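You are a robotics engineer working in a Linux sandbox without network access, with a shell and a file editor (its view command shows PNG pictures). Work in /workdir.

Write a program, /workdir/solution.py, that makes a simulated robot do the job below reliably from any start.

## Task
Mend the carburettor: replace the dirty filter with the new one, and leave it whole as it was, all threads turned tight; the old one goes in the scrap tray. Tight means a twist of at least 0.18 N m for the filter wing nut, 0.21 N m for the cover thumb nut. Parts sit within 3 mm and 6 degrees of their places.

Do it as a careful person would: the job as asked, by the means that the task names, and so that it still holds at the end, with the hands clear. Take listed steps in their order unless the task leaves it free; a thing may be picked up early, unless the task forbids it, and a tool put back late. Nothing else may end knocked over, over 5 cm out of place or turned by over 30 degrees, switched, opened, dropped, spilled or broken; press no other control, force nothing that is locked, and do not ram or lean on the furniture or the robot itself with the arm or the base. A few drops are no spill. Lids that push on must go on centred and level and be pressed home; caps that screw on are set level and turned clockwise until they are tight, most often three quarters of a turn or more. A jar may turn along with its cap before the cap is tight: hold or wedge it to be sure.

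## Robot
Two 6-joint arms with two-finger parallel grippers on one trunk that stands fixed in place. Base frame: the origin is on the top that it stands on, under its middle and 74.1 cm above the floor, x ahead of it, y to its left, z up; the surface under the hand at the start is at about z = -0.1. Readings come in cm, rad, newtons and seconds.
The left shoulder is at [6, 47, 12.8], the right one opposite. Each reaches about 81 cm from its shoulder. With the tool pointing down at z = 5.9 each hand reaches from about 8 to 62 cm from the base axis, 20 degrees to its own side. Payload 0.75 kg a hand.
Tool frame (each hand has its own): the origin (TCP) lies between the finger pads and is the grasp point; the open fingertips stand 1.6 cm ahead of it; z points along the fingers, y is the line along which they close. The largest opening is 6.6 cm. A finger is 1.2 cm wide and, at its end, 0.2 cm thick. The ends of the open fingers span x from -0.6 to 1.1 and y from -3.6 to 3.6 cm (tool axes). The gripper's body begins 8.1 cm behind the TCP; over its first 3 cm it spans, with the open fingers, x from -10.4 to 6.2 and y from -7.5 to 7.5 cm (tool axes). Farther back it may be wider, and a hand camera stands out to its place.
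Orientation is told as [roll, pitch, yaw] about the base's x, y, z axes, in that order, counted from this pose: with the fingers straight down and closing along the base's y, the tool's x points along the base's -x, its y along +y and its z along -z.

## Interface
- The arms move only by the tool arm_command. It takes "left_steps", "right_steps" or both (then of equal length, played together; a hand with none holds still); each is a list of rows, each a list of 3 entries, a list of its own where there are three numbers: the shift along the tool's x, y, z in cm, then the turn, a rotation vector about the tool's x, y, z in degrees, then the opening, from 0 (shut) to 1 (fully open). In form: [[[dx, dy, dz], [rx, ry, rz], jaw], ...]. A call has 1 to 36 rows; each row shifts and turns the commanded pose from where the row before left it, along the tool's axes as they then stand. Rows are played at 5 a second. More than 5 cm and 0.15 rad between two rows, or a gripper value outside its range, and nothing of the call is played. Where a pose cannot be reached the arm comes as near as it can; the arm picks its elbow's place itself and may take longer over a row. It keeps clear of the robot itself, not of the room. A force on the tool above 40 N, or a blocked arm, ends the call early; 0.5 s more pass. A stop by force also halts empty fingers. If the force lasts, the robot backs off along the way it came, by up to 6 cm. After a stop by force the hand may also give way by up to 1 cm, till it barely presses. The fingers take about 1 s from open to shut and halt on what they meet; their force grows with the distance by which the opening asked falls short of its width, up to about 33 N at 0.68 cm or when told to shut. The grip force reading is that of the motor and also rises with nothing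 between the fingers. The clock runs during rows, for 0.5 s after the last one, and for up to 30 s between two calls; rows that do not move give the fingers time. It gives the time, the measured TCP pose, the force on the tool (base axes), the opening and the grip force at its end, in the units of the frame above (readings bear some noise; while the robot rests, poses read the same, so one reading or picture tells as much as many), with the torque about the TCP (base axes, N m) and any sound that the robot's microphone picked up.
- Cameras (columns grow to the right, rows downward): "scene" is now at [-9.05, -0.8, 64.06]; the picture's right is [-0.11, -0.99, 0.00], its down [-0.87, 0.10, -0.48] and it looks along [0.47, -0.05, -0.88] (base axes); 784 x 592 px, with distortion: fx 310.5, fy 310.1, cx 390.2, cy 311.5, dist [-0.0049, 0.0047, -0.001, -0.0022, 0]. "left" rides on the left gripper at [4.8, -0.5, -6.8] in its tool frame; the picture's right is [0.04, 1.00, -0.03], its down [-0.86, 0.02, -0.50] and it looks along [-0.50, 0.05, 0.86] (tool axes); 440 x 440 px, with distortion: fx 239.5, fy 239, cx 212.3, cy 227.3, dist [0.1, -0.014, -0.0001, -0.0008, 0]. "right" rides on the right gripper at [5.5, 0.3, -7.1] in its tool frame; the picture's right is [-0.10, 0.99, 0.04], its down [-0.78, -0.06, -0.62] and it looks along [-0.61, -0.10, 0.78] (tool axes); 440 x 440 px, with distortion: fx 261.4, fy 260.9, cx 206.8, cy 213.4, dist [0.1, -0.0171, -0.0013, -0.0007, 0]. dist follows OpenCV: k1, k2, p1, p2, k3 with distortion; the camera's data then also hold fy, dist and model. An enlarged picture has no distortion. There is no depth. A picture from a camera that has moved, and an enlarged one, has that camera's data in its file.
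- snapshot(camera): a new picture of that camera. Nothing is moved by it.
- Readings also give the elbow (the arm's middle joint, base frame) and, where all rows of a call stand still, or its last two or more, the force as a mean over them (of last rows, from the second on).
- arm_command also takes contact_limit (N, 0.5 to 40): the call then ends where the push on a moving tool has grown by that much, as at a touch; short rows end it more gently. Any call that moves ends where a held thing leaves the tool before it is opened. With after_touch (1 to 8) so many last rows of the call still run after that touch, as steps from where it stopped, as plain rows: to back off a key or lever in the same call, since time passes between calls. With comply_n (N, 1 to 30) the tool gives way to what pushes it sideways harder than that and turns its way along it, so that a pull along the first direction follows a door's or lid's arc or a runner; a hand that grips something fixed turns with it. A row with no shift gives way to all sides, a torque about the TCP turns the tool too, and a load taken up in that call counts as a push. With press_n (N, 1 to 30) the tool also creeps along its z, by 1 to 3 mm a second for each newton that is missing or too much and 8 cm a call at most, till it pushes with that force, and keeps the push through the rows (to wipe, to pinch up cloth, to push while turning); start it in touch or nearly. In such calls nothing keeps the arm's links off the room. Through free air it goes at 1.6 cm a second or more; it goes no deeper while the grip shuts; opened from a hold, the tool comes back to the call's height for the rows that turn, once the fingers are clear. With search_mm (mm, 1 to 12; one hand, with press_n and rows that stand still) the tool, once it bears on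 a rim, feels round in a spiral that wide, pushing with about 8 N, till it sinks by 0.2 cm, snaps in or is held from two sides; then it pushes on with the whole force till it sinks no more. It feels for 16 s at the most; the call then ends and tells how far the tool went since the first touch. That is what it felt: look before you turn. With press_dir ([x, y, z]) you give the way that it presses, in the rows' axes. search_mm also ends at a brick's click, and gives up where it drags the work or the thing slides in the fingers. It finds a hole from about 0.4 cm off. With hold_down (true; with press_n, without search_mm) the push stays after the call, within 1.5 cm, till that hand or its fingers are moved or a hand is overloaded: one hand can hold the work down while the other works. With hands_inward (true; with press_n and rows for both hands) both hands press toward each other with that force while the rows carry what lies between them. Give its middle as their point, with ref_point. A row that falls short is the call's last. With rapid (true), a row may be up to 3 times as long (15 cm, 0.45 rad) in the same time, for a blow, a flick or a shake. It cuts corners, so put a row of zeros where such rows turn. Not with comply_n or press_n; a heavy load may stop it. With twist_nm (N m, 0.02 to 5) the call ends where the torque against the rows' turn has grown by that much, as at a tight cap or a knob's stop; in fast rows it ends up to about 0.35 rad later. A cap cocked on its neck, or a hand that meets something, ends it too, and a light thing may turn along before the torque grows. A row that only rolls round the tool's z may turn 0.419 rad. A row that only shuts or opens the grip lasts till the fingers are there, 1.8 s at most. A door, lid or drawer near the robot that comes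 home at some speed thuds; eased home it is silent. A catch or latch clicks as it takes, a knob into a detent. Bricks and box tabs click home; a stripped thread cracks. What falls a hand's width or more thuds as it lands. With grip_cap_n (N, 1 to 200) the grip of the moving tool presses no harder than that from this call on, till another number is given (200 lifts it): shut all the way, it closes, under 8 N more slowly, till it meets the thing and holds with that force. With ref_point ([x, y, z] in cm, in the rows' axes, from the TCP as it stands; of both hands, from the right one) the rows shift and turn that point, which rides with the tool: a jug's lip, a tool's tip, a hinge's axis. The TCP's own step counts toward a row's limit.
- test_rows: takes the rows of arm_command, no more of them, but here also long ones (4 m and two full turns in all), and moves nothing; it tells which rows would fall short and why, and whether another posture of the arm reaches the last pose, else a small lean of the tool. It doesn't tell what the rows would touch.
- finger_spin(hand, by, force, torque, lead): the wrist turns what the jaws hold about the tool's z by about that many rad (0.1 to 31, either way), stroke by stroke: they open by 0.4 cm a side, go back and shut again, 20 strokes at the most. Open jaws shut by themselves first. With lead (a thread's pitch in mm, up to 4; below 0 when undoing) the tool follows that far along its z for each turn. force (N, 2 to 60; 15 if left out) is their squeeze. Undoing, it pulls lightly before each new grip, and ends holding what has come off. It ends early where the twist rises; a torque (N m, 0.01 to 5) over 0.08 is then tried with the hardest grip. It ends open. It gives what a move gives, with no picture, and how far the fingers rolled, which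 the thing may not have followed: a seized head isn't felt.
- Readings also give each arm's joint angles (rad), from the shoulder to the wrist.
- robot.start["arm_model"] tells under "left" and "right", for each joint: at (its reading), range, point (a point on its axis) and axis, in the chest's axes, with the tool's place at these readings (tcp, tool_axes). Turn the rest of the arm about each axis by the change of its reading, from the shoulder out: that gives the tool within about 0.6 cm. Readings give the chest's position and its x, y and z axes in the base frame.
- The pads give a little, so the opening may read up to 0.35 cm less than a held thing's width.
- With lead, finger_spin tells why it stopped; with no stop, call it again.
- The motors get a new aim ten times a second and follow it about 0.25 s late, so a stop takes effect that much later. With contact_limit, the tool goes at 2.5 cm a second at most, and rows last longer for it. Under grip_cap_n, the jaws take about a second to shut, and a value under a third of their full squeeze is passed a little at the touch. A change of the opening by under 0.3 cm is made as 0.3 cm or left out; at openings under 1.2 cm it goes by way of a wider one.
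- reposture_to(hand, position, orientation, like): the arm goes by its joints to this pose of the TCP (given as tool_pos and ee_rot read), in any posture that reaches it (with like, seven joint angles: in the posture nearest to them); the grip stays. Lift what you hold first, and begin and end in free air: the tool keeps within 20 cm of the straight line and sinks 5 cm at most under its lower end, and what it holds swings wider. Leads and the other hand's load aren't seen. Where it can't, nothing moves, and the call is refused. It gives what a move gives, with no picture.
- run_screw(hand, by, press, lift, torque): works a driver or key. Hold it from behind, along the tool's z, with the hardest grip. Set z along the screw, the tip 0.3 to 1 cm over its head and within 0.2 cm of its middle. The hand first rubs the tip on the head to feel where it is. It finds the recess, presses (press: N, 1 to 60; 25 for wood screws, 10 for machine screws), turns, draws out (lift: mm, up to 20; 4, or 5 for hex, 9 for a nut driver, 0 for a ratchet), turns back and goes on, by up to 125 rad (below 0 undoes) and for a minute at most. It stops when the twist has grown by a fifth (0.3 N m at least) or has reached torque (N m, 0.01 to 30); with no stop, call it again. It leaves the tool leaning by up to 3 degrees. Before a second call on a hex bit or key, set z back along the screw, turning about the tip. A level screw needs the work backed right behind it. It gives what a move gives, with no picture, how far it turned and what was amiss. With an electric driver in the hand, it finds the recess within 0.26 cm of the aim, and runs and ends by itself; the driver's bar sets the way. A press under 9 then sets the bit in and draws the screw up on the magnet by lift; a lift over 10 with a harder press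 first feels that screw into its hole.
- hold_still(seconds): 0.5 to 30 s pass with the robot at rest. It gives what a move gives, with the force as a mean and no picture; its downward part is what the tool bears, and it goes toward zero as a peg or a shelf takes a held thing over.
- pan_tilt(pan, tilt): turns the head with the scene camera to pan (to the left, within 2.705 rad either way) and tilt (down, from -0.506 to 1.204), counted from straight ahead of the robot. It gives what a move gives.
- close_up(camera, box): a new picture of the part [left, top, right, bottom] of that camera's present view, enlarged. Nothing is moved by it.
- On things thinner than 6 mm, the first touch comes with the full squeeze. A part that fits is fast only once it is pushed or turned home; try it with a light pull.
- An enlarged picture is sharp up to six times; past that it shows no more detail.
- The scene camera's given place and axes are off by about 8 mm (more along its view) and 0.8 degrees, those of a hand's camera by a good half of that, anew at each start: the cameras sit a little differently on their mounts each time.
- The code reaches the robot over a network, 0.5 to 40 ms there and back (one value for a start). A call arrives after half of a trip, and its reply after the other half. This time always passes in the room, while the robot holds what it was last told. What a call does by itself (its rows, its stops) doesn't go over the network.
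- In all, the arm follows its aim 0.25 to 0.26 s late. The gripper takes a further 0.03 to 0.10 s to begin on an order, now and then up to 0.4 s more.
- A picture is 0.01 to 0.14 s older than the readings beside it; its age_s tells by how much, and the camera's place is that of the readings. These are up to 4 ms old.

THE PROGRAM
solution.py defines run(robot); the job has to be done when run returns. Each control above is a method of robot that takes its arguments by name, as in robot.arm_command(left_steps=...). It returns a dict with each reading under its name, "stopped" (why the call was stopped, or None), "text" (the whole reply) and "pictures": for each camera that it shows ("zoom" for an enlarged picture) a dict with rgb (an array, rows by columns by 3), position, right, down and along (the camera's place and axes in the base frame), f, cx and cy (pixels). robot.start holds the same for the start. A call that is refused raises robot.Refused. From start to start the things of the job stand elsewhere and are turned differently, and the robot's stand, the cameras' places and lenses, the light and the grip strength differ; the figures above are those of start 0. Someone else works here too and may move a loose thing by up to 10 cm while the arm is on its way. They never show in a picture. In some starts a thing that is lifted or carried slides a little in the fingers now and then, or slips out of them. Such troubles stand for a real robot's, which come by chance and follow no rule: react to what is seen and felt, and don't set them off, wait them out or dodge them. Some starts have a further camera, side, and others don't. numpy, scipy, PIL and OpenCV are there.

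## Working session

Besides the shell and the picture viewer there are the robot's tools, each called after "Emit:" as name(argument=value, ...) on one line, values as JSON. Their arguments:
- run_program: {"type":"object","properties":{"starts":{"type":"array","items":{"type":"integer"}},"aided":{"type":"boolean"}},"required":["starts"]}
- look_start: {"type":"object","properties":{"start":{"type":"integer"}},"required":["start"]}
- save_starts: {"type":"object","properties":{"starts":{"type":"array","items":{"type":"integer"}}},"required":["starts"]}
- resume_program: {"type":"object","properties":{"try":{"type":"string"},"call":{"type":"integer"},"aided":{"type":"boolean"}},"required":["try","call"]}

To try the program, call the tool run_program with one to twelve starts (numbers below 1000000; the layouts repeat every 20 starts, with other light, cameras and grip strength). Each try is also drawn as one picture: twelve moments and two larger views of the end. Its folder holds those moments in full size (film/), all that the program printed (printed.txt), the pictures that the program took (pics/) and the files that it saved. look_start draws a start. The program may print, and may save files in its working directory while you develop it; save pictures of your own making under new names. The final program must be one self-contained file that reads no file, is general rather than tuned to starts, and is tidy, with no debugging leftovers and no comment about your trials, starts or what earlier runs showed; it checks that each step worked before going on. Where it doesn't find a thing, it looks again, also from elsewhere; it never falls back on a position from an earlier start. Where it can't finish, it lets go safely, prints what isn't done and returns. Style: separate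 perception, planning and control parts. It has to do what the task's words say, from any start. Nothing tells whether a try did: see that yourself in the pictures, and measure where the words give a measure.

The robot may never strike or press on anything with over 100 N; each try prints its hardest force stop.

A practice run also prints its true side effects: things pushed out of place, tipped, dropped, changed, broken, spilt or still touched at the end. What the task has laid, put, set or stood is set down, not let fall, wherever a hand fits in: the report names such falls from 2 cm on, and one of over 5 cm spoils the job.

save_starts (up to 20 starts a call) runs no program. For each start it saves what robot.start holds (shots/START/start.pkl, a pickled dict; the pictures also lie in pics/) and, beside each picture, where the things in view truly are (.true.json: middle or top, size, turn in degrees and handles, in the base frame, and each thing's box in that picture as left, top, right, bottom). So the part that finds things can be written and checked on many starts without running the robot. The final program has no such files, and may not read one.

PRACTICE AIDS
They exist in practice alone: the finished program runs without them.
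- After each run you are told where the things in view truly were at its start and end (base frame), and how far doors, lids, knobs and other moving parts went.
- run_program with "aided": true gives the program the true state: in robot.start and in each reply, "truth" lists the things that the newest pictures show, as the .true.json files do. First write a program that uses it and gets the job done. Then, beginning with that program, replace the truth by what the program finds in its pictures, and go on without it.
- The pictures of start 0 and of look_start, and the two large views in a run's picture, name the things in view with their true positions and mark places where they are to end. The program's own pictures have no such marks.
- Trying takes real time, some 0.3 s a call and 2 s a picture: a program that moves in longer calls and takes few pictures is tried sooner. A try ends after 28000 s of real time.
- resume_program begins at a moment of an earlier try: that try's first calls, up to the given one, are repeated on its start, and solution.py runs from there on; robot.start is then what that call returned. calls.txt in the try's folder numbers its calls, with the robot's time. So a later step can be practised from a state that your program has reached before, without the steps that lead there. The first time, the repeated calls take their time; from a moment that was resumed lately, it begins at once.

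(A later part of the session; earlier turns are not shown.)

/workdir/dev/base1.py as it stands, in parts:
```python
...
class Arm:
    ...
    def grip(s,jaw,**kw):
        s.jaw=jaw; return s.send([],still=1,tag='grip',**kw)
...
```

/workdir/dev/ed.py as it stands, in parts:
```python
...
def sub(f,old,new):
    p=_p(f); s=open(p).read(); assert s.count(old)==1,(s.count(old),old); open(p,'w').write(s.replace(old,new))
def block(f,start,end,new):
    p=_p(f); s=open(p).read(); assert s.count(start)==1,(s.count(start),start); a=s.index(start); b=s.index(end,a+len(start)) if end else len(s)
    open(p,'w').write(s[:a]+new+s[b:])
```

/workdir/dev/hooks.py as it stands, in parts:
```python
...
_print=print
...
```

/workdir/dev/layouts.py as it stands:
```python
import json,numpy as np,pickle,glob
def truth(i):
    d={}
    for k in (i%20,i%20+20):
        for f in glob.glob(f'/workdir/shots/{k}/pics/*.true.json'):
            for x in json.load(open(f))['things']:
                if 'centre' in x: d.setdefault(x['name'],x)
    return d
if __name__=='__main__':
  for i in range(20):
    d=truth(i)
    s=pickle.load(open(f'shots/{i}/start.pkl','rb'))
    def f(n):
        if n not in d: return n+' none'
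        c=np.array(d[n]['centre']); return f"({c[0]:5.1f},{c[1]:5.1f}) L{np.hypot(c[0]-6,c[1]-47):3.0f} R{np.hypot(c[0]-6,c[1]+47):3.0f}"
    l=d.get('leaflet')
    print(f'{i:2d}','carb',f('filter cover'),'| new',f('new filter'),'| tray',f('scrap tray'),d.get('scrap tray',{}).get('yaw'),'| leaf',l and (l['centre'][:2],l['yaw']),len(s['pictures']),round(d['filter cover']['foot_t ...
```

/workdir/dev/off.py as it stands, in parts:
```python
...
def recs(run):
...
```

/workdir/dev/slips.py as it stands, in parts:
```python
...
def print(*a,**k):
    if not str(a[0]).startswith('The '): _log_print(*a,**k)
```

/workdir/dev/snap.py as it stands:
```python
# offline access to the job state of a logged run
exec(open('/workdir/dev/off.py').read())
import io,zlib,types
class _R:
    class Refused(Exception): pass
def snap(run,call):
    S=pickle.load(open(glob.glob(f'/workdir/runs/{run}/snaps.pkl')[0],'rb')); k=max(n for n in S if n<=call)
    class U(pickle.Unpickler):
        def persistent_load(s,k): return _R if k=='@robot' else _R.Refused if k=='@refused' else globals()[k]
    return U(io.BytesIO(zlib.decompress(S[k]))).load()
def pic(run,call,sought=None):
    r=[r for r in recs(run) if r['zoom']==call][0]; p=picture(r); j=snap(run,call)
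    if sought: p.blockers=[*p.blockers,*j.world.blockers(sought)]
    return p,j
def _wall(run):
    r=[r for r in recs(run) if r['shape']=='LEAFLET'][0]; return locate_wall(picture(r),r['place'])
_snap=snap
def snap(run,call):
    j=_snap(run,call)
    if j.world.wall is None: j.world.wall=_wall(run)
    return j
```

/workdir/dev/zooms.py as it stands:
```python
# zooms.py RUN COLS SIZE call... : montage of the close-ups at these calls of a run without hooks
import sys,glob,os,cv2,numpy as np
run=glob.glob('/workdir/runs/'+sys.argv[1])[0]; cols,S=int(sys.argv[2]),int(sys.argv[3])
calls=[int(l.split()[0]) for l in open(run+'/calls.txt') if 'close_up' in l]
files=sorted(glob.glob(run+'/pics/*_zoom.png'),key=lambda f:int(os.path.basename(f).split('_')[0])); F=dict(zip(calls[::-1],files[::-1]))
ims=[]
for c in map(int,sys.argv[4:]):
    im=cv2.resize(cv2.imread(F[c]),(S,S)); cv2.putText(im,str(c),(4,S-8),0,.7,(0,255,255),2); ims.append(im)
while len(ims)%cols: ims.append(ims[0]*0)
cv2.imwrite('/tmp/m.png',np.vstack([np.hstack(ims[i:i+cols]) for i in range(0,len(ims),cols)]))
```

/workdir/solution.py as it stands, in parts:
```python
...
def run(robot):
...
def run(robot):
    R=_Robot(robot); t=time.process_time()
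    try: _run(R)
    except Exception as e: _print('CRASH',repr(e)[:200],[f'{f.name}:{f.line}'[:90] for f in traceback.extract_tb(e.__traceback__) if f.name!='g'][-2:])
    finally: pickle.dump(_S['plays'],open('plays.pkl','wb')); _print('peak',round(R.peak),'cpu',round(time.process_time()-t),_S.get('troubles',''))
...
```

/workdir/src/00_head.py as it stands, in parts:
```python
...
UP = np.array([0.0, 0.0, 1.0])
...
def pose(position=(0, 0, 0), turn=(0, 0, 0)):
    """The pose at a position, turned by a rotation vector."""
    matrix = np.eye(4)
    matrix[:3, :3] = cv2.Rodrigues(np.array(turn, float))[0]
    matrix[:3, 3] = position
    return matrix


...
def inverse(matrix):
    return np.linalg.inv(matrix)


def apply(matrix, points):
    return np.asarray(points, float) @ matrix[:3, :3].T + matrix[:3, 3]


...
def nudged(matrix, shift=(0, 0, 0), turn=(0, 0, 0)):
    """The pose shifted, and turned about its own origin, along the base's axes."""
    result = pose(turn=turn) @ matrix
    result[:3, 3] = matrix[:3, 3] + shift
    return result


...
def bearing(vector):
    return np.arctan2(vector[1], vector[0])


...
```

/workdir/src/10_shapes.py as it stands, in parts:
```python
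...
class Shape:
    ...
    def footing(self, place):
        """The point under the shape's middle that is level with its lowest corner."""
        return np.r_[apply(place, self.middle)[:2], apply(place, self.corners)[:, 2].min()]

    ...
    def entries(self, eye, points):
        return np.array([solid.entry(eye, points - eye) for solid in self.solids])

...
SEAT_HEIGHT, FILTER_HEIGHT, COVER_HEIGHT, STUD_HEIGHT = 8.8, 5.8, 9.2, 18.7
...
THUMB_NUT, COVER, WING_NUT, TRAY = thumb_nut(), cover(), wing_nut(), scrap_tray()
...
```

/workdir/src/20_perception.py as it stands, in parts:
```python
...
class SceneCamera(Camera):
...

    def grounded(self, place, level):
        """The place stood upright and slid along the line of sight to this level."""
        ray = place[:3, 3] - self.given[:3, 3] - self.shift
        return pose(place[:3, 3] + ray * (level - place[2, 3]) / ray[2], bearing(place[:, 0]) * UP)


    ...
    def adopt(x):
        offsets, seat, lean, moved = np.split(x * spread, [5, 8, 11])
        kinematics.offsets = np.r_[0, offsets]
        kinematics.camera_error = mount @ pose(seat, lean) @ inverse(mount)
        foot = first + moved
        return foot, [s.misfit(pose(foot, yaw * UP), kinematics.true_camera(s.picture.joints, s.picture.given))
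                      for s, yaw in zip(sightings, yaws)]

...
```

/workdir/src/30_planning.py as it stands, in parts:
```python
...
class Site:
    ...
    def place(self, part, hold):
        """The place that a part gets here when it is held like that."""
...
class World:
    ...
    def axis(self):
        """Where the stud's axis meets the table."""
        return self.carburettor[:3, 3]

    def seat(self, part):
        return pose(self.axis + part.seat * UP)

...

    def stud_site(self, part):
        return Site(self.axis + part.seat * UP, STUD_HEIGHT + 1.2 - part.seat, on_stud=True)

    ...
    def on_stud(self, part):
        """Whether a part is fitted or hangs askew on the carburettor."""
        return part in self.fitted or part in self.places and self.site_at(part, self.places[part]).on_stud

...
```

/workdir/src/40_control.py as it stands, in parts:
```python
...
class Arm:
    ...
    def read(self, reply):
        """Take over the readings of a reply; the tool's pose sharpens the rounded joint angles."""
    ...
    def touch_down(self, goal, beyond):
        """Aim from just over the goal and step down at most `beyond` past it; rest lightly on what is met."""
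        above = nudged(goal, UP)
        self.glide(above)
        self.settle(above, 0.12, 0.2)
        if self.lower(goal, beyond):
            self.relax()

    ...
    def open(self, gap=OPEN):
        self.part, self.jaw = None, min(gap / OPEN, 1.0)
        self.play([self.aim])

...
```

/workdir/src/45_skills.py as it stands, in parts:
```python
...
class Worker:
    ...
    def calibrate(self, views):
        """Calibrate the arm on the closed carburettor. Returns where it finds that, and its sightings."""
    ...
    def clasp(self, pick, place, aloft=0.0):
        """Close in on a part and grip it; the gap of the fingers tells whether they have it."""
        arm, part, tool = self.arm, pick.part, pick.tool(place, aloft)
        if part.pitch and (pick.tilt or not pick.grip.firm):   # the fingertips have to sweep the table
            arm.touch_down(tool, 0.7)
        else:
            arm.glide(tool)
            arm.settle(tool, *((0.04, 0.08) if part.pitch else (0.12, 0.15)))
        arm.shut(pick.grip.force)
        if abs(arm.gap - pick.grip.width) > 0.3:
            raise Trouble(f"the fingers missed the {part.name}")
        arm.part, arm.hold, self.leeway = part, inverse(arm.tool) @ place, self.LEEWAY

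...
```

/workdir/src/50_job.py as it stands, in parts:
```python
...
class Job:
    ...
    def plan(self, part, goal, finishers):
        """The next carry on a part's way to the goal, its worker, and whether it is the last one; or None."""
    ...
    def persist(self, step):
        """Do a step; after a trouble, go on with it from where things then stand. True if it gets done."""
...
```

```bash
cd /workdir && cat src/50_job.py
```

```text
# ======================================================================================
# The job
# ======================================================================================

class Job:
    TRIES = 12

    def __init__(self, robot):
        arms = [Arm(robot, name) for name in ("left", "right")]
        self.world = World([arm.kinematics.shoulder for arm in arms])
        self.workers = [Worker(arm, self.world) for arm in arms]
        self.scene = SceneCamera(robot)
        self.busy = None     # the worker whose arm is over the bench
        self.upset = False   # whether a trouble has broken off its work
        self.troubles = (Trouble, robot.Refused)

    @property
    def fitter(self):
        """The worker nearest to the carburettor."""
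        return self.workers[0]

    def holder(self, part):
        return next((worker for worker in self.workers if worker.arm.part is part), None)

    def engage(self, worker):
        """Clear the bench for a worker, or for the mast camera if it is None."""
        if self.busy not in (None, worker):
            self.busy.rest()
        self.busy = worker
        return worker

    # ---- getting to know the bench

    def survey(self):
        """Find the leaflet, the wall and the carburettor with the mast camera."""
        world = self.world
        for worker in self.workers:
            worker.rest()
        for pan in (0, 0.4, -0.4):
            leaflet = locate(self.scene.turn(pan, 1.0), LEAFLET, pose((40, 0, 0)), 35, ROUGHLY_STANDING, FINE)
            if not leaflet:
                continue
            world.leaflet, world.wall = leaflet.place, locate_wall(leaflet.picture, leaflet.place)
            picture = self.scene.look(20 * heading(2 * pan), 33)
            sighting = locate(picture, CARBURETTOR, pose(BENCH), 35, UPRIGHT, heights=(-2.5, 0, 2),
                              allowed=world.before_leaflet)
            if sighting:
                along = picture.camera[:3, 2]
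                world.carburettor = nudged(sighting.place, -along * sighting.place[2, 3] / along[2])
                world.fitted = [DIRTY_FILTER, WING_NUT, COVER, THUMB_NUT]
                return
        raise Trouble("the carburettor is not to be seen")

    def adopt(self, carburettor):
        """Bring all that the mast camera tells into line with a better place of the carburettor."""
        world = self.world
        shift = carburettor[:3, 3] - world.axis
        world.carburettor, self.scene.shift = carburettor, self.scene.shift + shift
        world.leaflet, world.wall = (self.scene.grounded(nudged(place, shift), world.axis[2])
                                     for place in (world.leaflet, world.wall))

    def calibrate(self):
        """Calibrate both arms on the carburettor: by sight, and its height by touch."""
        self.workers.sort(key=lambda worker: norm(worker.arm.kinematics.shoulder - self.world.axis))
        fitter, helper = self.workers
        place, sightings = self.engage(fitter).calibrate(9)
        self.adopt(place)
        self.adopt(calibrate(fitter.arm.kinematics, fitter.arm.mount, sightings, fitter.touch_cover())[0])
        place, _ = self.engage(helper).calibrate(6)
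        helper.arm.kinematics.shift += self.world.axis - place[:3, 3]

    def views(self, part, near):
        """Pictures in which to seek a thing, the likeliest first, each with the middle and the radius of the search."""
        world, blockers = self.world, self.world.blockers(part)
        radius = 13 if part.pitch else 42
        for middle in world.tiles(near, radius):
            self.engage(None)
            yield self.scene.look(middle, 0.8 * radius, blockers), middle, radius
        for middle, worker in itertools.product(world.tiles(near, 20)[:5], self.workers):
            for tool in worker.lookouts(middle):
                self.engage(worker).travel(tool)
                yield worker.arm.look(middle, 20, blockers), middle, 22

    def confirm(self, part, place):
        """Where a hand's camera sees a thing that seems to be at this place, or None."""
        lookouts = [(worker, tool) for worker in self.workers for tool in worker.lookouts(part.shape.footing(place))]
        for worker, tool in lookouts[:2]:
            self.engage(worker).travel(tool)
            seen = worker.sight_resting(part, place, 4, least=0.5)
            if seen is not None:
                return seen
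        return None

    def find_on_stud(self, part):
        """See with the hand's camera whether a lost part sits on the stud."""
        found = self.engage(self.fitter).seek_on_stud(part, least=0.46) is not None
        if found:
            self.world.fitted.append(part)
            del self.world.misses[part]
        return found

    def find_askew(self, part):
        """See with the mast camera whether a lost part has come to rest on top of the carburettor."""
        world = self.world
        middle = world.axis + (part.seat if part.pitch else STUD_HEIGHT - 3.7) * UP
        self.engage(None)
        picture = self.scene.look(middle, 3 + part.shape.size)
        sighting = locate_leaning(picture, part.shape, pose(middle - part.shape.middle), 4,
                                  allowed=partial(world.may_lie, part), least=SURE)
        found = sighting and (part.pitch or norm(sighting.place[:3, 3] - world.seat(part)[:3, 3]) > 1.2)
        if found:
            world.places[part] = sighting.place
        return found

    def find(self, part):
        """Seek a thing whose place is not known: where it was lost, on the carburettor, then all over the bench."""
        world = self.world
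        if part in world.places or part in world.fitted or self.holder(part):
            return
        near = world.misses[part][0] if part in world.misses else world.under(BENCH)
        searches = []
        if part in world.misses and part.grips and norm(near - world.axis) < 12:
            searches = [self.find_on_stud, self.find_askew] if part.pitch else [self.find_askew, self.find_on_stud]
        for picture, middle, radius in self.views(part, near):
            sighting = locate_resting(picture, part, middle, radius, SURE, allowed=partial(world.may_lie, part))
            sure = sighting and sighting.score >= SURE
            while searches and not sure:
                if searches.pop(0)(part):
                    return
            place = sighting and (sighting.place if sure else self.confirm(part, sighting.place))
            if place is not None:
                world.places[part] = place
                return
        raise Trouble(f"the {part.name} is not to be seen")

    def review(self, part):
        """See with the mast camera whether a loose thing has been moved, and note where to."""
        world, place = self.world, self.world.places[part]
        picture = self.scene.look(place[:3, 3], 10 + part.shape.size / 2, world.blockers(part))
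        sighting = locate(picture, part.shape, place, 12, least=0.55)
        moved = sighting and norm(part.shape.footing(sighting.place) - part.shape.footing(place)) > 1.5
        if moved:
            world.places[part] = sighting.place
        return moved

    def look_over(self):
        """Take the hands clear and see how the loose things stand."""
        self.engage(None)
        for part in self.world.places:
            self.review(part)

    # ---- moving parts

    def plan(self, part, goal, finishers):
        """The next carry on a part's way to the goal, its worker, and whether it is the last one; or None."""
        for margin, stops in itertools.product(MARGINS, range(len(TIPS) + 1)):
            workers = {Reach(worker.arm.kinematics, self.world, margin): worker for worker in self.workers}
            last = [reach for reach, worker in workers.items() if worker in finishers]
            carry = plan_carry(list(workers), last, part, self.world.place_of(part), goal, stops)
            if carry:
                return carry, workers[carry.reach], stops == 0
        return None

    def shove(self, part):
        """Push a part that no hand can grip where it lies into the open."""
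        world = self.world
        for margin, worker in itertools.product(MARGINS, () if world.on_stud(part) else self.workers):
            stroke = Reach(worker.arm.kinematics, world, margin).shove(part)
            if stroke:
                self.engage(None)
                return self.engage(worker).shove(part, *stroke)
        if part in world.places:   # it may have been mistaken
            world.miss(part, part.shape.footing(world.places[part]))
        raise Trouble(f"the {part.name} is out of reach")

    def fetch(self, part, goal, finishers):
        """Get a part into the hand of one of the finishers. Returns that one, and the goal with the hand's yaw."""
        holder = self.holder(part)
        if holder:
            self.engage(holder)
            site = None if goal.on_stud else holder.reach.put(part, holder.arm.hold, goal)
            if site:
                return holder, site
            holder.park()
        for _ in range(8):
            self.find(part)
            plan = self.plan(part, goal, finishers)
            if plan is None:
                self.shove(part)
                continue
            carry, worker, last = plan
            if self.engage(worker).take(carry.pick):
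                if last:
                    return worker, carry.site
                worker.set_down(carry.site)
        raise Trouble(f"the {part.name} cannot be got hold of")

    def take_off(self, part):
        """Take a part off the stud and stand it on the table."""
        self.find(part)
        if part in self.world.fitted and part.pitch:
            self.engage(self.fitter).unscrew(part)
        elif self.world.on_stud(part):
            self.fetch(part, self.world.stud_site(part), [self.fitter])
        if self.holder(part):
            self.engage(self.holder(part)).park()

    def scrap(self, part):
        """Stand a part in the scrap tray."""
        world = self.world
        self.find(TRAY)
        self.find(part)
        if part in world.places and world.in_tray(part):
            return
        worker, site = self.fetch(part, world.tray_site(), self.workers)
        worker.carry_to(site)
        if self.review(TRAY):
            raise Trouble("the scrap tray has been moved")
        worker.set_down(site)
        worker.sight_loose(part)
        self.engage(None)
        self.review(TRAY)
        if not world.in_tray(part):
            raise Trouble(f"the {part.name} is not in the tray")

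    def put_on(self, part):
        """Fit a part on the stud, tight if it is a nut, and see that it sits on its seat."""
        world, fitter = self.world, self.fitter
        self.find(part)
        if part not in world.fitted:
            _, site = self.fetch(part, world.stud_site(part), [fitter])
            if part.pitch:
                fitter.start_thread()
            else:
                fitter.fit(site)
        if part.pitch:
            twist = self.engage(fitter).tighten(part)
            print(f"The {part.name} is tight: it bore a twist of {twist:.2f} N m.")
        if not self.engage(fitter).is_seated(part):
            self.take_off(part)
            raise Trouble(f"the {part.name} did not go down to its seat")

    def check_scrap(self, part):
        """See that a part is still in the tray, and put it back if it is not."""
        self.look_over()
        self.scrap(part)

    def withdraw(self):
        """Set down whatever is still held and take the hands clear."""
        for worker in self.workers:
            if worker.arm.part:
                self.engage(worker).park()
        self.engage(None)

    # ---- the order of the work

    def regroup(self):
        """After a trouble, take the hand clear and see how things stand."""
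        if self.busy:
            self.busy.back_off()
        self.look_over()
        self.upset = False

    def persist(self, step):
        """Do a step; after a trouble, go on with it from where things then stand. True if it gets done."""
        for _ in range(self.TRIES):
            try:
                if self.upset:
                    self.regroup()
                step()
                return True
            except self.troubles as trouble:
                print("Trouble:", trouble)
                self.upset = True
                if isinstance(trouble, Dropped):
                    self.world.miss(trouble.part, trouble.position)
        return False

    def steps(self):
        """The steps of the job in their order, as (name, action) pairs."""
        def each(verb, action, *parts):
            return [(f"{verb} the {part.name}", partial(action, part)) for part in parts]

        return [("find the carburettor", self.survey),
                ("calibrate the arms", self.calibrate),
                *each("find", self.find, TRAY, NEW_FILTER),
                *each("take off", self.take_off, THUMB_NUT, COVER, WING_NUT),
                *each("scrap", self.scrap, DIRTY_FILTER),
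                *each("fit", self.put_on, NEW_FILTER, WING_NUT, COVER, THUMB_NUT),
                *each("check on", self.check_scrap, DIRTY_FILTER)]


def run(robot):
    job = Job(robot)
    steps = job.steps()
    while steps and job.persist(steps[0][1]):
        del steps[0]
    undone = [name for name, _ in steps]
    if not job.persist(job.withdraw):
        undone.append("take the hands clear")
    print("Not done: " + "; ".join(undone) if undone else "Done.")
```

```bash
cd /workdir && cat dev/ed.py && cat dev/resume.py && cat dev/build.sh && ls runs | tail -12 && ls dev/*.py | head -80 | tr '\n' ' '
```

```text
# tiny editing helper: sub(file, old, new); block(file, start, end, new)
def _p(f):
    import glob; return glob.glob(f'/workdir/src/{f}*.py')[0] if f[0].isdigit() else f
def sub(f,old,new):
    p=_p(f); s=open(p).read(); assert s.count(old)==1,(s.count(old),old); open(p,'w').write(s.replace(old,new))
def block(f,start,end,new):
    p=_p(f); s=open(p).read(); assert s.count(start)==1,(s.count(start),start); a=s.index(start); b=s.index(end,a+len(start)) if end else len(s)
    open(p,'w').write(s[:a]+new+s[b:])
# resume.py RUN CALL tail.py : tail defines go(job)
import sys,pickle,base64,glob,os
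exec(open('/workdir/dev/snap.py').read()); W=_wall(sys.argv[1]).tolist()
S=pickle.load(open(glob.glob(f'/workdir/runs/{sys.argv[1]}/snaps.pkl')[0],'rb')); c=int(sys.argv[2]); k=max(n for n in S if n<=c)
open('/tmp/tail.py','w').write(open(sys.argv[3]).read()+f"\ndef _run(R):\n    _S['calls']={c}\n    job=_restore(R,{base64.b64encode(S[k])!r})\n    if job.world.wall is None: job.world.wall=np.array({W})\n    go(job)\n")
os.system('sh /workdir/dev/build.sh /tmp/tail.py'); print('state of call',k)
#!/bin/sh
cd /workdir && cat src/*.py dev/hooks.py $1 > solution.py && python -m py_compile solution.py
062_start419
062_start420
062_start421
062_start423
062_start425
062_start428
063_start414
064_start415
065_start428
066_start419
067_start414
068_start419
dev/base0.py dev/base1.py dev/calib1.py dev/calib2.py dev/drops.py dev/ed.py dev/fitdims.py dev/fric.py dev/fric2.py dev/hooks.py dev/layouts.py dev/lint.py dev/load.py dev/mont.py dev/multi.py dev/off.py dev/plays.py dev/plotfr.py dev/resume.py dev/show.py dev/slips.py dev/snap.py dev/t_dist.py dev/t_new.py dev/t_plan.py dev/t_scene.py dev/t_stud.py dev/tight.py dev/touch.py dev/tr.py dev/zooms.py dev/zstat.py 
```

```bash
cd /workdir && cat dev/hooks.py | head -120; cat dev/slips.py; cat dev/snap.py
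```

```text
# ---- development hooks (never part of the final program)
import pickle, time, traceback
np.set_printoptions(precision=2,suppress=True,linewidth=220)
_LOG=open('log.txt','w'); _S=dict(depth=0,calls=0,zooms=0,clock=0,recs=[],truth={},new={},plays=[],quiet=0,job=None)
import re
_print=print
def print(*a,**k):
    if a[0]!='Trouble:': _print(*a,**k)
def log(*a):
    t=''.join(f" <T {k.replace('filter ','').replace('cover t','t')[:5]} {v[0]} y{v[1]:.0f} t{v[2]}>" for k,v in _S['new'].items()); _S['new'].clear()
    print(f"{_S['calls']:4d} {_S['clock']:4.0f} "+' '*_S['depth']+re.sub(' +',' ',' '.join(map(str,a))+t).replace('[ ','[').replace(' ]',']'),file=_LOG,flush=True)
def _ps(m): 
    return f"{m[:3,3]} yaw {bearing(m[:,0])/DEG:.0f} lean {np.arcsin(np.clip(m[:2,2],-1,1))/DEG}{'' if m[2,2]>0 else ' v'}"
def _s(x):
    if isinstance(x,Part): return x.name
    if isinstance(x,np.ndarray) and x.shape==(4,4): return _ps(x)
    if isinstance(x,Site): return f"Site{x.footing}{f' tip {x.tip/DEG:.0f}' if x.tip else ''} y{x.yaw/DEG:.0f}"
    if isinstance(x,Pick): return f"Pick({x.part.name} w{x.grip.width} y{x.yaw/DEG:.0f} t{x.tilt/DEG:.0f})"
    if isinstance(x,Worker): return x.arm.name
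    if isinstance(x,(float,np.floating)): return f"{x:.2f}"
    if isinstance(x,(tuple,list)): return '('+', '.join(map(_s,x))+')'
    if isinstance(x,dict): return ''
    if callable(x): return getattr(x,'__name__','f')
    return str(x)[:80]
def _arm(a):
    t=a.tool; y,ti=yaw_and_tilt(t); w=_S['job'].world
    rel=apply(t,(0,0,PADS))-(w.axis if w.carburettor is not None else 0)
    return f"| {a.name[0]} {rel} y{y/DEG:.0f} t {ti/DEG:.1f} F {a.force} M {a.twist:.2f} gap {a.gap:.2f}"+(f" foot {(t@a.hold)[:3,3]-w.axis}" if a.part else '')
def _wrap(cls,name,after=True,before=True):
    f=getattr(cls,name,None)
    if f is None: return
    def g(self,*a,**k):
        if cls is Job: _S['job']=self
        if before: log(name,*map(_s,a))
        _S['depth']+=1; c=_S['calls']; q=_S['quiet']; _S['quiet']+=name in ('lower','wind_up')
        try: r=f(self,*a,**k)
        except Exception as e:
            if not getattr(e,'_seen',0):
                log('!!',name,type(e).__name__,e); e._seen=1; _S.setdefault('troubles',[]).append(f"{_S['calls']}:{e}".replace('the ','').replace(' from fingers','')[:50])
                if not isinstance(e,Trouble): log(traceback.format_exc())
            raise
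        finally: _S['depth']-=1; _S['quiet']=q
        if after and not q: log('=' if before else '.',name,f"({_S['calls']-c})",'' if r is None else _s(r),_arm(self) if cls is Arm else '')
        return r
    g.__name__=name
    setattr(cls,name,g)
for n in 'anchor settle lower roll wind_up tug feel_in shut'.split(): _wrap(Arm,n,before=False)
for n,f in list(vars(Worker).items()):
    if callable(f) and n not in ('__init__','look','lookouts','sight','sight_fitted','sight_resting','sight_loose','seek_on_stud','inspect','strokes','travel','rest','clasp','check_hold','let_go','carry_to','lift'): _wrap(Worker,n,after=False)
for n in ('travel','clasp','check_hold'): _wrap(Worker,n,after=False,before=False)
_read=Arm.read
def _read2(self,r):
    _read(self,r)
    if hasattr(self,'aim'): _S['plays'].append((_S['calls'],self.name,self.aim.copy(),self.joints.copy(),self.force,self.twist,self.gap,self.aim_known,self.tool,dict(_S['truth']),r.get(self.name+'_moment')))
Arm.read=_read2
for n,f in list(vars(Job).items()):
    if callable(f) and n not in ('__init__','views','engage','holder','persist','find','plan','review','regroup'): _wrap(Job,n,after=False)
_names={id(v):k for k,v in list(globals().items()) if isinstance(v,Shape)}; _names.update({id(v.shape):k for k,v in list(globals().items()) if isinstance(v,Part)})
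def _rec(picture,shape,guess,r,note):
    nm=_names.get(id(shape),'?'); arm=getattr(picture,'arm',None); w=_S['job'].world
    _S['recs'].append(dict(zoom=picture.zoom,call=_S['calls'],shape=nm,guess=guess,place=r and r.place,score=r and r.score,camera=picture.camera,joints=picture.joints,arm=arm,axis=None if w.carburettor is None else w.axis.copy(),note=note))
    pickle.dump(_S['recs'],open('recs.pkl','wb'))
    extra=''
    if r and arm and arm['held']==nm: extra=' HOLD '+_ps(inverse(arm['tool'])@r.place)
    log(note,f'#{picture.zoom}',nm,'none' if not r else f"{r.score:.2f} d {r.place[:3,3]-guess[:3,3]} {_ps(r.place)}"+extra)
_locate=locate
def locate(picture,shape,guess,*a,**k):
    t=time.process_time(); r=_locate(picture,shape,guess,*a,**k); _rec(picture,shape,guess,r,f'locate[{time.process_time()-t:.1f}s]'); return r
_calibrate=calibrate
def calibrate(k,m,s,touch=None):
    p,e=_calibrate(k,m,s,touch); log('calib',k.offsets/DEG,(inverse(m)@k.camera_error@m)[:3,3],p[:3,3],np.array(e)); return p,e
def _look(cls):
    f=cls.look
    def g(self,*a,**k):
        p=f(self,*a,**k); p.zoom=_S['calls']
        if cls is Arm: p.arm=dict(name=self.name,mount=self.mount,tool=self.tool,gap=self.gap,held=self.part and _names[id(self.part.shape)],shoulder=self.kinematics.shoulder)
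        return p
    cls.look=g
_look(Arm); _look(SceneCamera)
class _Robot:
    def __init__(s,r): s.r=r; s.start=r.start; s.Refused=r.Refused; s.peak=0
    def __getattr__(s,n):
        def g(**k):
            _S['calls']+=1
            r=getattr(s.r,n)(**k); _S['clock']=r.get('clock',_S['clock'])
            if r.get('stopped'): log('STOP',r['stopped'][:150])
            for l in r.get('text','').splitlines():
                if 'sound' in l.lower() or 'heard' in l.lower() or 'microphone' in l.lower(): log('SOUND',l[:200])
            for h in ('left','right'):
                if h+'_ft_force' in r:
                    F=norm(r[h+'_ft_force']); s.peak=max(s.peak,F)
                    if F>25: log('FORCE',h,r[h+'_ft_force'])
            for t in r.get('truth') or []:
                if 'centre' in t:
                    v=(t['centre'],t.get('yaw'),t.get('tilt'))
                    if _S['truth'].get(t['name'])!=v: _S['truth'][t['name']]=v; _S['new'][t['name']]=v
            return r
        return g
_run=run
def run(robot):
    R=_Robot(robot); t=time.process_time()
    try: _run(R)
    except Exception as e: _print('CRASH',repr(e)[:200],[f'{f.name}:{f.line}'[:90] for f in traceback.extract_tb(e.__traceback__) if f.name!='g'][-2:])
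    finally: pickle.dump(_S['plays'],open('plays.pkl','wb')); _print('peak',round(R.peak),'cpu',round(time.process_time()-t),_S.get('troubles',''))
import io, base64, zlib
_named={id(v):k for k,v in list(globals().items()) if isinstance(v,(Part,Solid,Shape,type)) and not k.startswith('_')}
class _P(pickle.Pickler):
    def persistent_id(s,o):
        if isinstance(o,_Robot): return '@robot'
        if isinstance(o,type) and o.__name__=='Refused': return '@refused'
        return _named.get(id(o))
_S['snaps']={}
def _snapping(name):
    f=getattr(Arm,name)
    def g(self,*a,**k):
        try: return f(self,*a,**k)
        finally:
            b=io.BytesIO(); _P(b).dump(_S['job']); _S['snaps'][_S['calls']]=zlib.compress(b.getvalue())
    setattr(Arm,name,g)

# practice-only: let go of the held part now and then in mid-carry, to exercise the recovery
Job.TRIES=6
_rng=np.random.default_rng(); _S['left']=3
_travel=Worker.travel
def _travel2(self,goal):
    _S['carry']=self.arm if self.arm.part and _S['left'] and _rng.random()<0.33 else None
    try: return _travel(self,goal)
    finally: _S['carry']=None
Worker.travel=_travel2
def _arm_command(s,**k):
    a=_S.get('carry'); rows=a and k.get(a.name+'_steps')
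    if rows and len(rows)>10:
        n=_rng.integers(1,min(len(rows)-2,26)); _S['left']-=1; _S['carry']=None
        for r in rows[n:n+3]: r[2]=min((a.gap+0.7)/OPEN,1)
        rows[n+3:]=[[[0,0,0],[0,0,0],j] for j in [rows[n][2]]+[0]*6]
        r=_Robot.__getattr__(s,'arm_command')(**k); r['stopped']=r['stopped'] or 'the held thing left the tool'; return r
    return _Robot.__getattr__(s,'arm_command')(**k)
_Robot.arm_command=_arm_command
_log_print=print
def print(*a,**k):
    if not str(a[0]).startswith('The '): _log_print(*a,**k)
# offline access to the job state of a logged run
exec(open('/workdir/dev/off.py').read())
import io,zlib,types
class _R:
    class Refused(Exception): pass
def snap(run,call):
    S=pickle.load(open(glob.glob(f'/workdir/runs/{run}/snaps.pkl')[0],'rb')); k=max(n for n in S if n<=call)
    class U(pickle.Unpickler):
        def persistent_load(s,k): return _R if k=='@robot' else _R.Refused if k=='@refused' else globals()[k]
    return U(io.BytesIO(zlib.decompress(S[k]))).load()
def pic(run,call,sought=None):
    r=[r for r in recs(run) if r['zoom']==call][0]; p=picture(r); j=snap(run,call)
    if sought: p.blockers=[*p.blockers,*j.world.blockers(sought)]
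    return p,j
def _wall(run):
    r=[r for r in recs(run) if r['shape']=='LEAFLET'][0]; return locate_wall(picture(r),r['place'])
_snap=snap
def snap(run,call):
    j=_snap(run,call)
    if j.world.wall is None: j.world.wall=_wall(run)
    return j
```

```bash
cd /workdir && cut -c1-170 runs/067_start414/printed.txt | grep -v "arm_command" | head -50
```

```text
True
peak 17 cpu 1379 ['352:wing nut is out of reach']
```

```bash
cd /workdir && grep -v " none" runs/067_start414/log.txt | cut -c1-190 | head -30; cat /tmp/tail.py 2>/dev/null | cut -c1-200 | head -12
```

```text
 343    0 adopt [19.23 11.57 -0.55] yaw -173 lean [0. 0.]
 343    0 take_off wing nut
 344    0  find_on_stud wing nut
 350  786  find_askew wing nut
 352  793   locate[5.5s] #352 WING_NUT 0.69 d [-0.16 1.58 0.04] [19.07 13.15 13.24] yaw 40 lean [-0.56 -0.06]
 352  793   locate[2.4s] #352 WING_NUT 0.70 d [0.05 1.62 -0.1] [19.13 13.18 13.12] yaw -140 lean [-0.89 -0.33]
 352  793  fetch wing nut Site[19.23 11.57 14.05] y0 (left)
 352  793   shove wing nut
 352  793    !! shove Trouble the wing nut is out of reach
 352  793 look_over
 353  793  locate[0.6s] #353 TRAY 0.88 d [0. -0.09 -0.1] [13.59 -16.97 -0.79] yaw 89 lean [2.33 0.05]
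 355  793  locate[4.9s] #355 THUMB_NUT 0.68 d [0. 0. -0.] [6.48 28.7 1.03] yaw -63 lean [10.09 -79.91]
 356  793  locate[0.1s] #356 COVER 0.77 d [-0.67 -0.44 -0.09] [23.32 29.55 -0.64] yaw 28 lean [0.01 -0.03]
 356  793 take_off wing nut
 357  793  find_on_stud wing nut
 363  853  find_askew wing nut
 367  860  locate[3.4s] #367 WING_NUT 0.42 d [0.83 -6.9 -0.] [18.47 -10.6 0.25] yaw -20 lean [-20.58 -69.42]
 367  860  confirm wing nut [18.47 -10.6 0.25] yaw -20 lean [-20.58 -69.42]
 379  993  locate[4.4s] #379 WING_NUT 0.54 d [-9.3 -1.83 0.01] [8.34 -23.08 0.26] yaw 123 lean [57.13 32.87] v
 379  993  locate[4.4s] #379 WING_NUT 0.43 d [0.57 10.73 -0.02] [18.2 -10.52 0.24] yaw -16 lean [-16.39 -73.58]
 379  993  confirm wing nut [8.34 -23.08 0.26] yaw 123 lean [57.13 32.87] v
 388 1131  locate[3.4s] #388 WING_NUT 0.40 d [-1.02 -7.42 -0.01] [16.62 41.54 0.24] yaw -122 lean [-58.51 31.47]
 388 1131  locate[3.4s] #388 WING_NUT 0.44 d [-1.43 2.97 0.02] [16.37 51.92 0.59] yaw -46 lean [-35.09 -33.49] v
 388 1131  confirm wing nut [16.37 51.92 0.59] yaw -46 lean [-35.09 -33.49] v
 396 1206  locate[3.6s] #396 WING_NUT 0.42 d [7.99 -2.82 0.01] [8.07 -24.07 0.26] yaw 127 lean [53.01 36.98] v
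 396 1206  confirm wing nut [8.07 -24.07 0.26] yaw 127 lean [53.01 36.98] v
 412 1391  locate[6.6s] #412 WING_NUT 0.45 d [-2.87 2.65 -0.01] [14.77 16.5 0.24] yaw 90 lean [89.09 0.61]
 412 1391  locate[6.9s] #412 WING_NUT 0.46 d [8.83 5.61 -0.01] [26.46 19.46 0.24] yaw 19 lean [18.6 -71.39]
 412 1391  confirm wing nut [14.77 16.5 0.24] yaw 90 lean [89.09 0.61]
 418 1458  locate[3.5s] #418 WING_NUT 0.45 d [3.44 3.2 0.] [21.93 17.05 -0.55] yaw 169 lean [0.12 -0.01]
def go(job):
    Job.TRIES=4; job.upset=False; job.busy=None; job.adopt(job.world.carburettor)
    _print(job.persist(partial(job.put_on,WING_NUT))); job.persist(job.withdraw)

def _run(R):
    _S['calls']=431
    job=_restore(R,b'eJyVWHsgVPkX9xqPKLYooc22ivp59GB74XuFppBXhFbLYMYd5uXOTB61JQlr727iJqVWrZYoJbVld9N30pKWtRUqlX6VlPIY1WJLau/MNW3tZtZ+/5jv3O/3nDOf7/me8znnTrLGTsNJKvKBq3vwIwi/2VuIzwkrnBbPxzhRBE4Lks+KZR0
    if job.world.wall is None: job.world.wall=np.array([[0.9993908270190958, 0.03489949670250097, 0.0, 64.78821824559449], [-0.03489949670250097, 0.9993908270190958, 0.0, 0.0], [0.0, 0.0, 1.0, -1.2831
    go(job)
```

```bash
cd /workdir && grep -o "<T wing[^>]*>" runs/062_start414/log.txt | tail -4; cat > /tmp/t.py <<'E'
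exec(open('/workdir/dev/snap.py').read())
np.set_printoptions(precision=2,suppress=True)
j=snap('067_start414',351); w=j.world
rs=[r for r in recs('067_start414') if r['zoom']==352 and r['place'] is not None]
print([p.name for p in w.fitted], w.axis)
for r in rs:
    p=r['place']; f=WING_NUT.shape.footing(p); rise=w.axis[2]+WING_NUT.seat-f[2]
    ray=p[:3,3]-r['camera'][:3,3]; q=nudged(p,ray*rise/ray[2])
    print(r['score'],f,rise,apply(q,WING_NUT.shape.middle))
    w.places[WING_NUT]=q
    pl=j.plan(WING_NUT,w.stud_site(WING_NUT),[j.fitter])
    print(pl and (pl[0].pick.grip,pl[0].pick.tilt,pl[2]))
E
python /tmp/t.py
```

```text
<T wing [18.6, 13.9, 14.6] y83 t0>
<T wing [18.8, 14.0, 14.7] y77 t1>
<T wing [18.8, 14.0, 14.6] y76 t0>
<T wing [18.8, 14.0, 14.6] y77 t0>
['dirty filter'] [19.23 11.57 -0.55]
0.6909064816271429 [19.06 13.14 13.23] 0.8205699833333746 [18.65 12.92 14.91]
(Grip(height=1.15, width=3.65, force=15, slants=(0, 3.141592653589793), yaw=1.5707963267948966, aside=0.0, endwise=False, firm=False), np.float64(0.0), False)
0.7046989909409188 [19.12 13.18 13.1 ] 0.949809927947177 [18.65 12.92 14.92]
(Grip(height=1.15, width=3.65, force=15, slants=(0, 3.141592653589793), yaw=1.5707963267948966, aside=0.0, endwise=False, firm=False), np.float64(0.0), False)
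```

```bash
cd /workdir && cat > /tmp/e.py <<'E'
exec(open('/workdir/dev/ed.py').read())
block('20','    def grounded(self, place, level):','\n\ndef calibrate(','''    def raised(self, place, rise):
        """The place slid along the line of sight until it is so much higher."""
        ray = place[:3, 3] - self.given[:3, 3] - self.shift
        return nudged(place, ray * rise / ray[2])

    def grounded(self, place, level):
        """The place stood upright and slid along the line of sight to this level."""
        return pose(self.raised(place, level - place[2, 3])[:3, 3], bearing(place[:, 0]) * UP)
''')
sub('30','''    def stud_site(self, part):''','''    def sunk(self, point):
        """How deep a point lies under the top of the fitted parts."""
        plumb_lines = [(part, apply(inverse(self.seat(part)), point + STUD_HEIGHT * UP)) for part in self.fitted]
        return max([0, *(STUD_HEIGHT - part.shape.entries(top, [top - UP]).min() for part, top in plumb_lines)])

    def stud_site(self, part):''')
sub('50','''        if found:
            world.places[part] = sighting.place
        return found

    def find(self''','''        if found:
            sunk = world.sunk(part.shape.footing(sighting.place)) if part.pitch else 0
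            world.places[part] = self.scene.raised(sighting.place, sunk)
        return found

    def find(self''')
E
python /tmp/e.py && python dev/lint.py && cat > /tmp/t.py <<'E'
exec(open('/workdir/dev/snap.py').read())
np.set_printoptions(precision=2,suppress=True)
j=snap('067_start414',351); w=j.world
for d in [(0,1.6,13.7),(0,1.6,15),(0,3.5,10),(0,2.7,12)]: print(w.sunk(w.axis+d))
w.fitted+= [WING_NUT,COVER]
for d in [(0,1.6,17.5),(0,3,15.5),(0,5,10)]: print(w.sunk(w.axis+d))
E
python /tmp/t.py; cat > /tmp/go.py <<'E'
def go(job):
    Job.TRIES=4; job.upset=False; job.busy=None; job.adopt(job.world.carburettor)
    _print(job.persist(partial(job.take_off,WING_NUT))); job.persist(job.withdraw)
E
python dev/resume.py 062_start414 343 /tmp/go.py
```

```text
nodoc wing_nut; nodoc run; 2020 lines
0.8799999999821857
0
0
2.579999999983883
0.4799999999817821
0.7640801270706419
0
state of call 339
```

Emit:
resume_program(try="062_start414", call=343, aided=true)

```text
start 414: the program ran to its end; ended at 1039 s after 94 calls; force stops 0; side effects: none; picture: runs/069_start414/film.png
truly, at the start (base frame, cm): new filter middle [27.3, 16.9, 2.1], turned -161.0 degrees; filter cover middle [18.8, 12.0, 12.6], turned -88.0 degrees; cover thumb nut middle [18.8, 12.0, 18.1], turned 53.0 degrees; scrap tray top [12.8, -16.4, -0.4], turned -91.0 degrees; leaflet middle [43.9, 24.7, 12.5], turned -96.0 degrees
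truly, at the end (base frame, cm): new filter middle [27.3, 16.9, 2.1], turned -161.0 degrees; filter cover middle [23.0, 30.7, 3.8], turned -61.0 degrees; filter wing nut middle [18.2, 13.5, 14.6], turned 29.0 degrees; cover thumb nut middle [6.1, 29.1, 0.7], turned -170.0 degrees; dirty filter middle [18.8, 12.0, 10.9], turned -104.0 degrees; scrap tray top [12.8, -16.4, -0.4], turned -91.0 degrees; leaflet middle [43.9, 24.7, 12.5], turned -96.0 degrees
False
peak 7 cpu 164 ['364:fingers missed wing nut', '385:fingers missed wing nut', '406:fingers missed wing nut', '428:fingers missed wing nut']
```

```bash
cd /workdir && grep -v " none" runs/069_start414/log.txt | cut -c1-230 | head -34; python dev/zooms.py 069_start414 3 420 352 356 357 2>&1 | tail -2; ls runs/069_start414/pics | head -12
```

```text
 343    0 adopt [19.23 11.57 -0.55] yaw -173 lean [0. 0.]
 343    0 take_off wing nut
 344    0  find_on_stud wing nut
 350  784  find_askew wing nut
 352  792   locate[5.1s] #352 WING_NUT 0.69 d [-0.16 1.58 0.02] [19.07 13.15 13.22] yaw 40 lean [-0.51 0.14]
 352  792   locate[2.1s] #352 WING_NUT 0.71 d [0.04 1.61 -0.07] [19.12 13.18 13.14] yaw -140 lean [-0.96 -0.24]
 352  792  fetch wing nut Site[19.23 11.57 14.05] y0 (left)
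 352  792   take Pick(wing nut w3.65 y-50 t0)
 354  829    locate[1.5s] #354 WING_NUT 0.74 d [0.03 0.34 -0.06] [18.7 13.27 13.99] yaw 38 lean [-0.2 1.49]
 354  829    locate[0.7s] #354 WING_NUT 0.74 d [0.19 0.35 -0.06] [18.7 13.28 14.] yaw -141 lean [-0.54 1.09]
 354  829    locate[0.7s] #354 WING_NUT 0.74 d [0.19 0.35 -0.06] [18.69 13.27 14.] yaw -142 lean [-0.16 1.54]
 354  829    locate[0.7s] #354 WING_NUT 0.60 d [0.73 0.08 -0.39] [18.96 13.01 13.77] yaw -141 lean [-14.25 15.23]
 354  829    locate[1.0s] #354 WING_NUT 0.58 d [-1.3 0.32 1.26] [16.51 13.25 16.15] yaw 68 lean [66.49 -20.82]
 354  829    locate[0.9s] #354 WING_NUT 0.59 d [0.63 0.43 -0.44] [18.63 13.36 15.] yaw 107 lean [19.59 -35.12] v
 354  829    locate[0.9s] #354 WING_NUT 0.59 d [0.62 0.43 -0.45] [18.63 13.35 14.99] yaw 48 lean [30.98 -25.53] v
 354  829    locate[0.9s] #354 WING_NUT 0.63 d [0.56 0.27 -1.21] [18.79 13.2 14.42] yaw 113 lean [11.42 -22.52] v
 354  829    locate[0.9s] #354 WING_NUT 0.65 d [0.57 0.27 -1.24] [18.8 13.19 14.4] yaw 14 lean [10.18 -21.97] v
 354  829    locate[1.0s] #354 WING_NUT 0.67 d [0.16 0.39 -0.84] [18.67 13.31 14.9] yaw -159 lean [3.22 1.26] v
 354  829    locate[1.0s] #354 WING_NUT 0.70 d [0.17 0.38 -0.88] [18.68 13.3 14.85] yaw 20 lean [0.79 -0.85] v
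 356  849     . settle (0) | l [-0.57 1.76 16.59] y-52 t -0.2 F [1. -5.2 1.] M 0.08 gap 6.55
 363  854     . lower (7) False | l [-0.57 1.69 14.82] y-52 t 0.2 F [-0.9 -0.6 3.8] M -0.06 gap 6.55
 364  856     . shut (1) | l [-1.2 1.68 14.54] y-52 t -1.0 F [-3.2 -0.9 3.3] M 0.01 gap 4.01 <T wing [18.0, 13.5, 14.6] y36 t0> <T dirty [18.9, 12.0, 10.9] y-98 t0>
 364  856     !! clasp Trouble the fingers missed the wing nut
 364  856 back_off
 367  860 look_over
 369  867  locate[0.7s] #369 TRAY 0.88 d [0.01 -0.08 -0.1] [13.59 -16.95 -0.79] yaw 89 lean [2.33 0.05]
 371  867  locate[5.2s] #371 THUMB_NUT 0.67 d [0. 0. -0.] [6.48 28.7 1.03] yaw -63 lean [10.09 -79.91]
 372  867  locate[0.1s] #372 COVER 0.77 d [-0.66 -0.44 -0.1] [23.33 29.56 -0.65] yaw 26 lean [-0. -0.03]
 373  867  locate[2.1s] #373 WING_NUT 0.69 d [-0.17 -0.66 -0.01] [18.52 12.62 13.99] yaw -144 lean [-0.08 1.54]
 373  867 take_off wing nut
 373  867  fetch wing nut Site[19.23 11.57 14.05] y0 (left)
 373  867   take Pick(wing nut w3.65 y-52 t0)
 375  883    locate[1.4s] #375 WING_NUT 0.65 d [-0.16 -0.3 -0.04] [18.53 12.97 13.96] yaw 34 lean [-0.4 1.22]
 375  883    locate[0.7s] #375 WING_NUT 0.63 d [-0.01 -0.34 -0.08] [18.53 12.95 13.93] yaw 34 lean [0.23 1.86]
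                             ~^^^
KeyError: 356
388_zoom.json
388_zoom.png
389_zoom.json
389_zoom.png
391_zoom.json
391_zoom.png
393_zoom.json
393_zoom.png
395_zoom.json
395_zoom.png
397_zoom.json
397_zoom.png
```

```bash
cd /workdir && cat > /tmp/e.py <<'E'
exec(open('/workdir/dev/ed.py').read())
sub('45','''        if part.pitch and (pick.tilt or not pick.grip.firm):   # the fingertips have to sweep the table
            arm.touch_down(tool, 0.7)''','''        if part.pitch and (pick.tilt or not pick.grip.firm) and not self.world.on_stud(part):
            arm.touch_down(tool, 0.7)   # the fingertips have to sweep the table''')
E
python /tmp/e.py && python dev/lint.py && python dev/resume.py 062_start414 343 /tmp/go.py
```

```text
nodoc wing_nut; nodoc run; 2020 lines
state of call 339
```

Emit:
resume_program(try="062_start414", call=343, aided=true)

```text
start 414: the program ran to its end; ended at 949 s after 81 calls; force stops 0; side effects: none; picture: runs/070_start414/film.png
truly, at the start (base frame, cm): new filter middle [27.3, 16.9, 2.1], turned -161.0 degrees; filter cover middle [18.8, 12.0, 12.6], turned -88.0 degrees; cover thumb nut middle [18.8, 12.0, 18.1], turned 53.0 degrees; scrap tray top [12.8, -16.4, -0.4], turned -91.0 degrees; leaflet middle [43.9, 24.7, 12.5], turned -96.0 degrees
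truly, at the end (base frame, cm): new filter middle [27.3, 16.9, 2.1], turned -161.0 degrees; filter cover middle [23.0, 30.7, 3.8], turned -61.0 degrees; filter wing nut middle [14.2, 24.5, 0.0], turned -85.0 degrees; cover thumb nut middle [6.1, 29.1, 0.7], turned -170.0 degrees; dirty filter middle [18.8, 12.0, 10.9], turned -88.0 degrees; scrap tray top [12.8, -16.4, -0.4], turned -91.0 degrees; leaflet middle [43.9, 24.7, 12.5], turned -96.0 degrees
True
peak 33 cpu 83
```

```bash
cd /workdir && grep -v " none" runs/070_start414/log.txt | grep -v "locate.*#354" | cut -c1-230 | sed -n 8,50p
```

```text
 352  792   take Pick(wing nut w3.65 y-50 t0)
 357  849     . settle (1) | l [-0.53 1.72 15.5] y-51 t -0.1 F [-1.6 2. 0.2] M 0.10 gap 6.55
 358  852     . shut (1) | l [-0.45 1.76 15.5] y-52 t -0.1 F [-0.8 1.3 0.2] M 0.00 gap 3.70 <T wing [18.3, 13.8, 14.6] y40 t0>
 359  855   set_down Site[15. 24. -0.55] y-109 <T wing [18.3, 13.8, 20.0] y40 t0>
 361  860     locate[0.0s] #361 WING_NUT 0.69 d [0.03 -0.05 0.04] [14.93 23.98 2.52] yaw -18 lean [0.15 -0.32] HOLD [-0.04 -0.06 1.81] yaw 90 lean [1.07 0.19] v <T wing [14.2, 24.5, 3.1] y-17 t1>
 370  867    . lower (9) True | l [-4.16 12.44 0.83] y-109 t -1.2 F [0.4 2. 12.5] M -0.02 gap 3.70 foot [-4.22 12.44 -0.08] <T wing [14.3, 24.5, 0.0] y-17 t0>
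 373  871   take Pick(wing nut w1.42 y4 t10)
 376  881    locate[0.4s] #376 WING_NUT 0.83 d [0.06 -0.02 -0.03] [15.07 23.98 -0.58] yaw 162 lean [-0.19 -0.02]
 376  881    locate[1.0s] #376 WING_NUT 0.44 d [0.66 -0.02 -0.2] [14.98 23.98 0.37] yaw 91 lean [55.03 0.54] v
 378  887     . settle (0) | l [-4.16 12.47 1.87] y5 t 9.9 F [-0.2 4.5 0.] M -0.05 gap 6.60
 383  891     . lower (5) True | l [-4.09 12.33 0.79] y4 t 10.2 F [-0.6 3.2 18.2] M 0.13 gap 6.60
 385  893     . shut (1) | l [-4.16 12.4 0.78] y4 t 10.1 F [-1.1 -0.7 2.8] M 0.08 gap 1.39
 386  895   set_down Site[9. 21. -0.55] y-83 <T wing [14.3, 24.3, 3.1] y-17 t1>
 388  901     locate[0.0s] #388 WING_NUT 0.56 d [-0.08 -0.03 -0.05] [8.88 21.11 2.25] yaw 74 lean [-0.09 -0.07] HOLD [0.13 -0.06 1.76] yaw 22 lean [-9.57 0.12] v <T wing [8.2, 21.5, 2.9] y-105 t0>
 398  908     FORCE left [-3.2, 10.2, 31.6] <T wing [8.3, 21.5, 0.0] y-105 t0>
 398  908    . lower (10) True | l [-10.2 9.52 0.77] y-83 t 9.5 F [-3.2 10.2 31.6] M 0.04 gap 1.39 foot [-10.26 9.5 -0.1]
 401  913   take Pick(wing nut w1.42 y-128 t0)
 403  915    locate[0.4s] #403 WING_NUT 0.83 d [-0.01 0.02 0.] [8.95 21.08 -0.55] yaw 74 lean [-0.08 0.09]
 403  915    locate[0.8s] #403 WING_NUT 0.50 d [0.77 0.13 0.] [9.05 21.19 0.58] yaw -38 lean [-29.75 -38.98] v
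 405  921     . settle (0) | l [-10.26 9.49 0.91] y-129 t -0.2 F [0. -0.8 1.7] M 0.12 gap 6.55
 406  922     . shut (1) | l [-10.28 9.5 0.79] y-129 t -0.3 F [-0.7 -0.1 2.5] M 0.09 gap 1.39 <T wing [8.2, 21.5, 0.0] y-105 t0>
 407  924  park <T wing [8.3, 21.5, 3.2] y-105 t0>
 407  924   set_down Site[15. 24. -0.55] y-109
 409  927     locate[0.0s] #409 WING_NUT 0.72 d [-0.03 -0.02 -0.11] [15.1 24.02 2.57] yaw 95 lean [-0.09 0.63] HOLD [-0.02 -0.03 1.8] yaw -23 lean [1.11 -0.36] v <T wing [14.4, 24.5, 3.2] y-85 t0>
 419  934    . lower (10) True | l [-4.2 12.47 0.8] y-109 t -1.4 F [-2.4 2.8 18.1] M -0.05 gap 1.39 foot [-4.23 12.49 -0.1] <T wing [14.2, 24.5, 0.0] y-85 t0>
 422  939 withdraw
```

```bash
cd /workdir && cat > /tmp/e.py <<'E'
exec(open('/workdir/dev/ed.py').read())
sub('50','''def run(robot):
''','''def run(robot):
    """Do the steps as far as they work, take the hands clear, and print what is not done."""
''')
E
python /tmp/e.py && python dev/lint.py && python dev/t_plan.py 2>&1 | tail -3; cat src/*.py > solution.py && python -m py_compile solution.py && cp solution.py backup/final_071.py && rm -rf backup/src_069 && cp -r src backup/src_071 && grep -n "open(\|pickle\|truth\|TODO\|debug" solution.py | grep -v "arm.open\|def open" ; md5sum solution.py
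```

```text
nodoc wing_nut; 2021 lines
17 l:thu0 (-320) l:cov0 l:win0 (-246) r:dir10 r:new20 l:new10 l:win0 l:cov0 l:thu0 2s
18 l:thu0 (-320) l:cov0 l:win0 (-265) l:dir30 l:new0 l:win0 l:cov0 l:thu0 2s
19 l:thu0 (-320) l:cov0 l:win0 (-253) r:dir30 l:new0 l:win0 l:cov0 l:thu0 2s
a4842f546cbe0eb696056a92e7b566e6  solution.py
```

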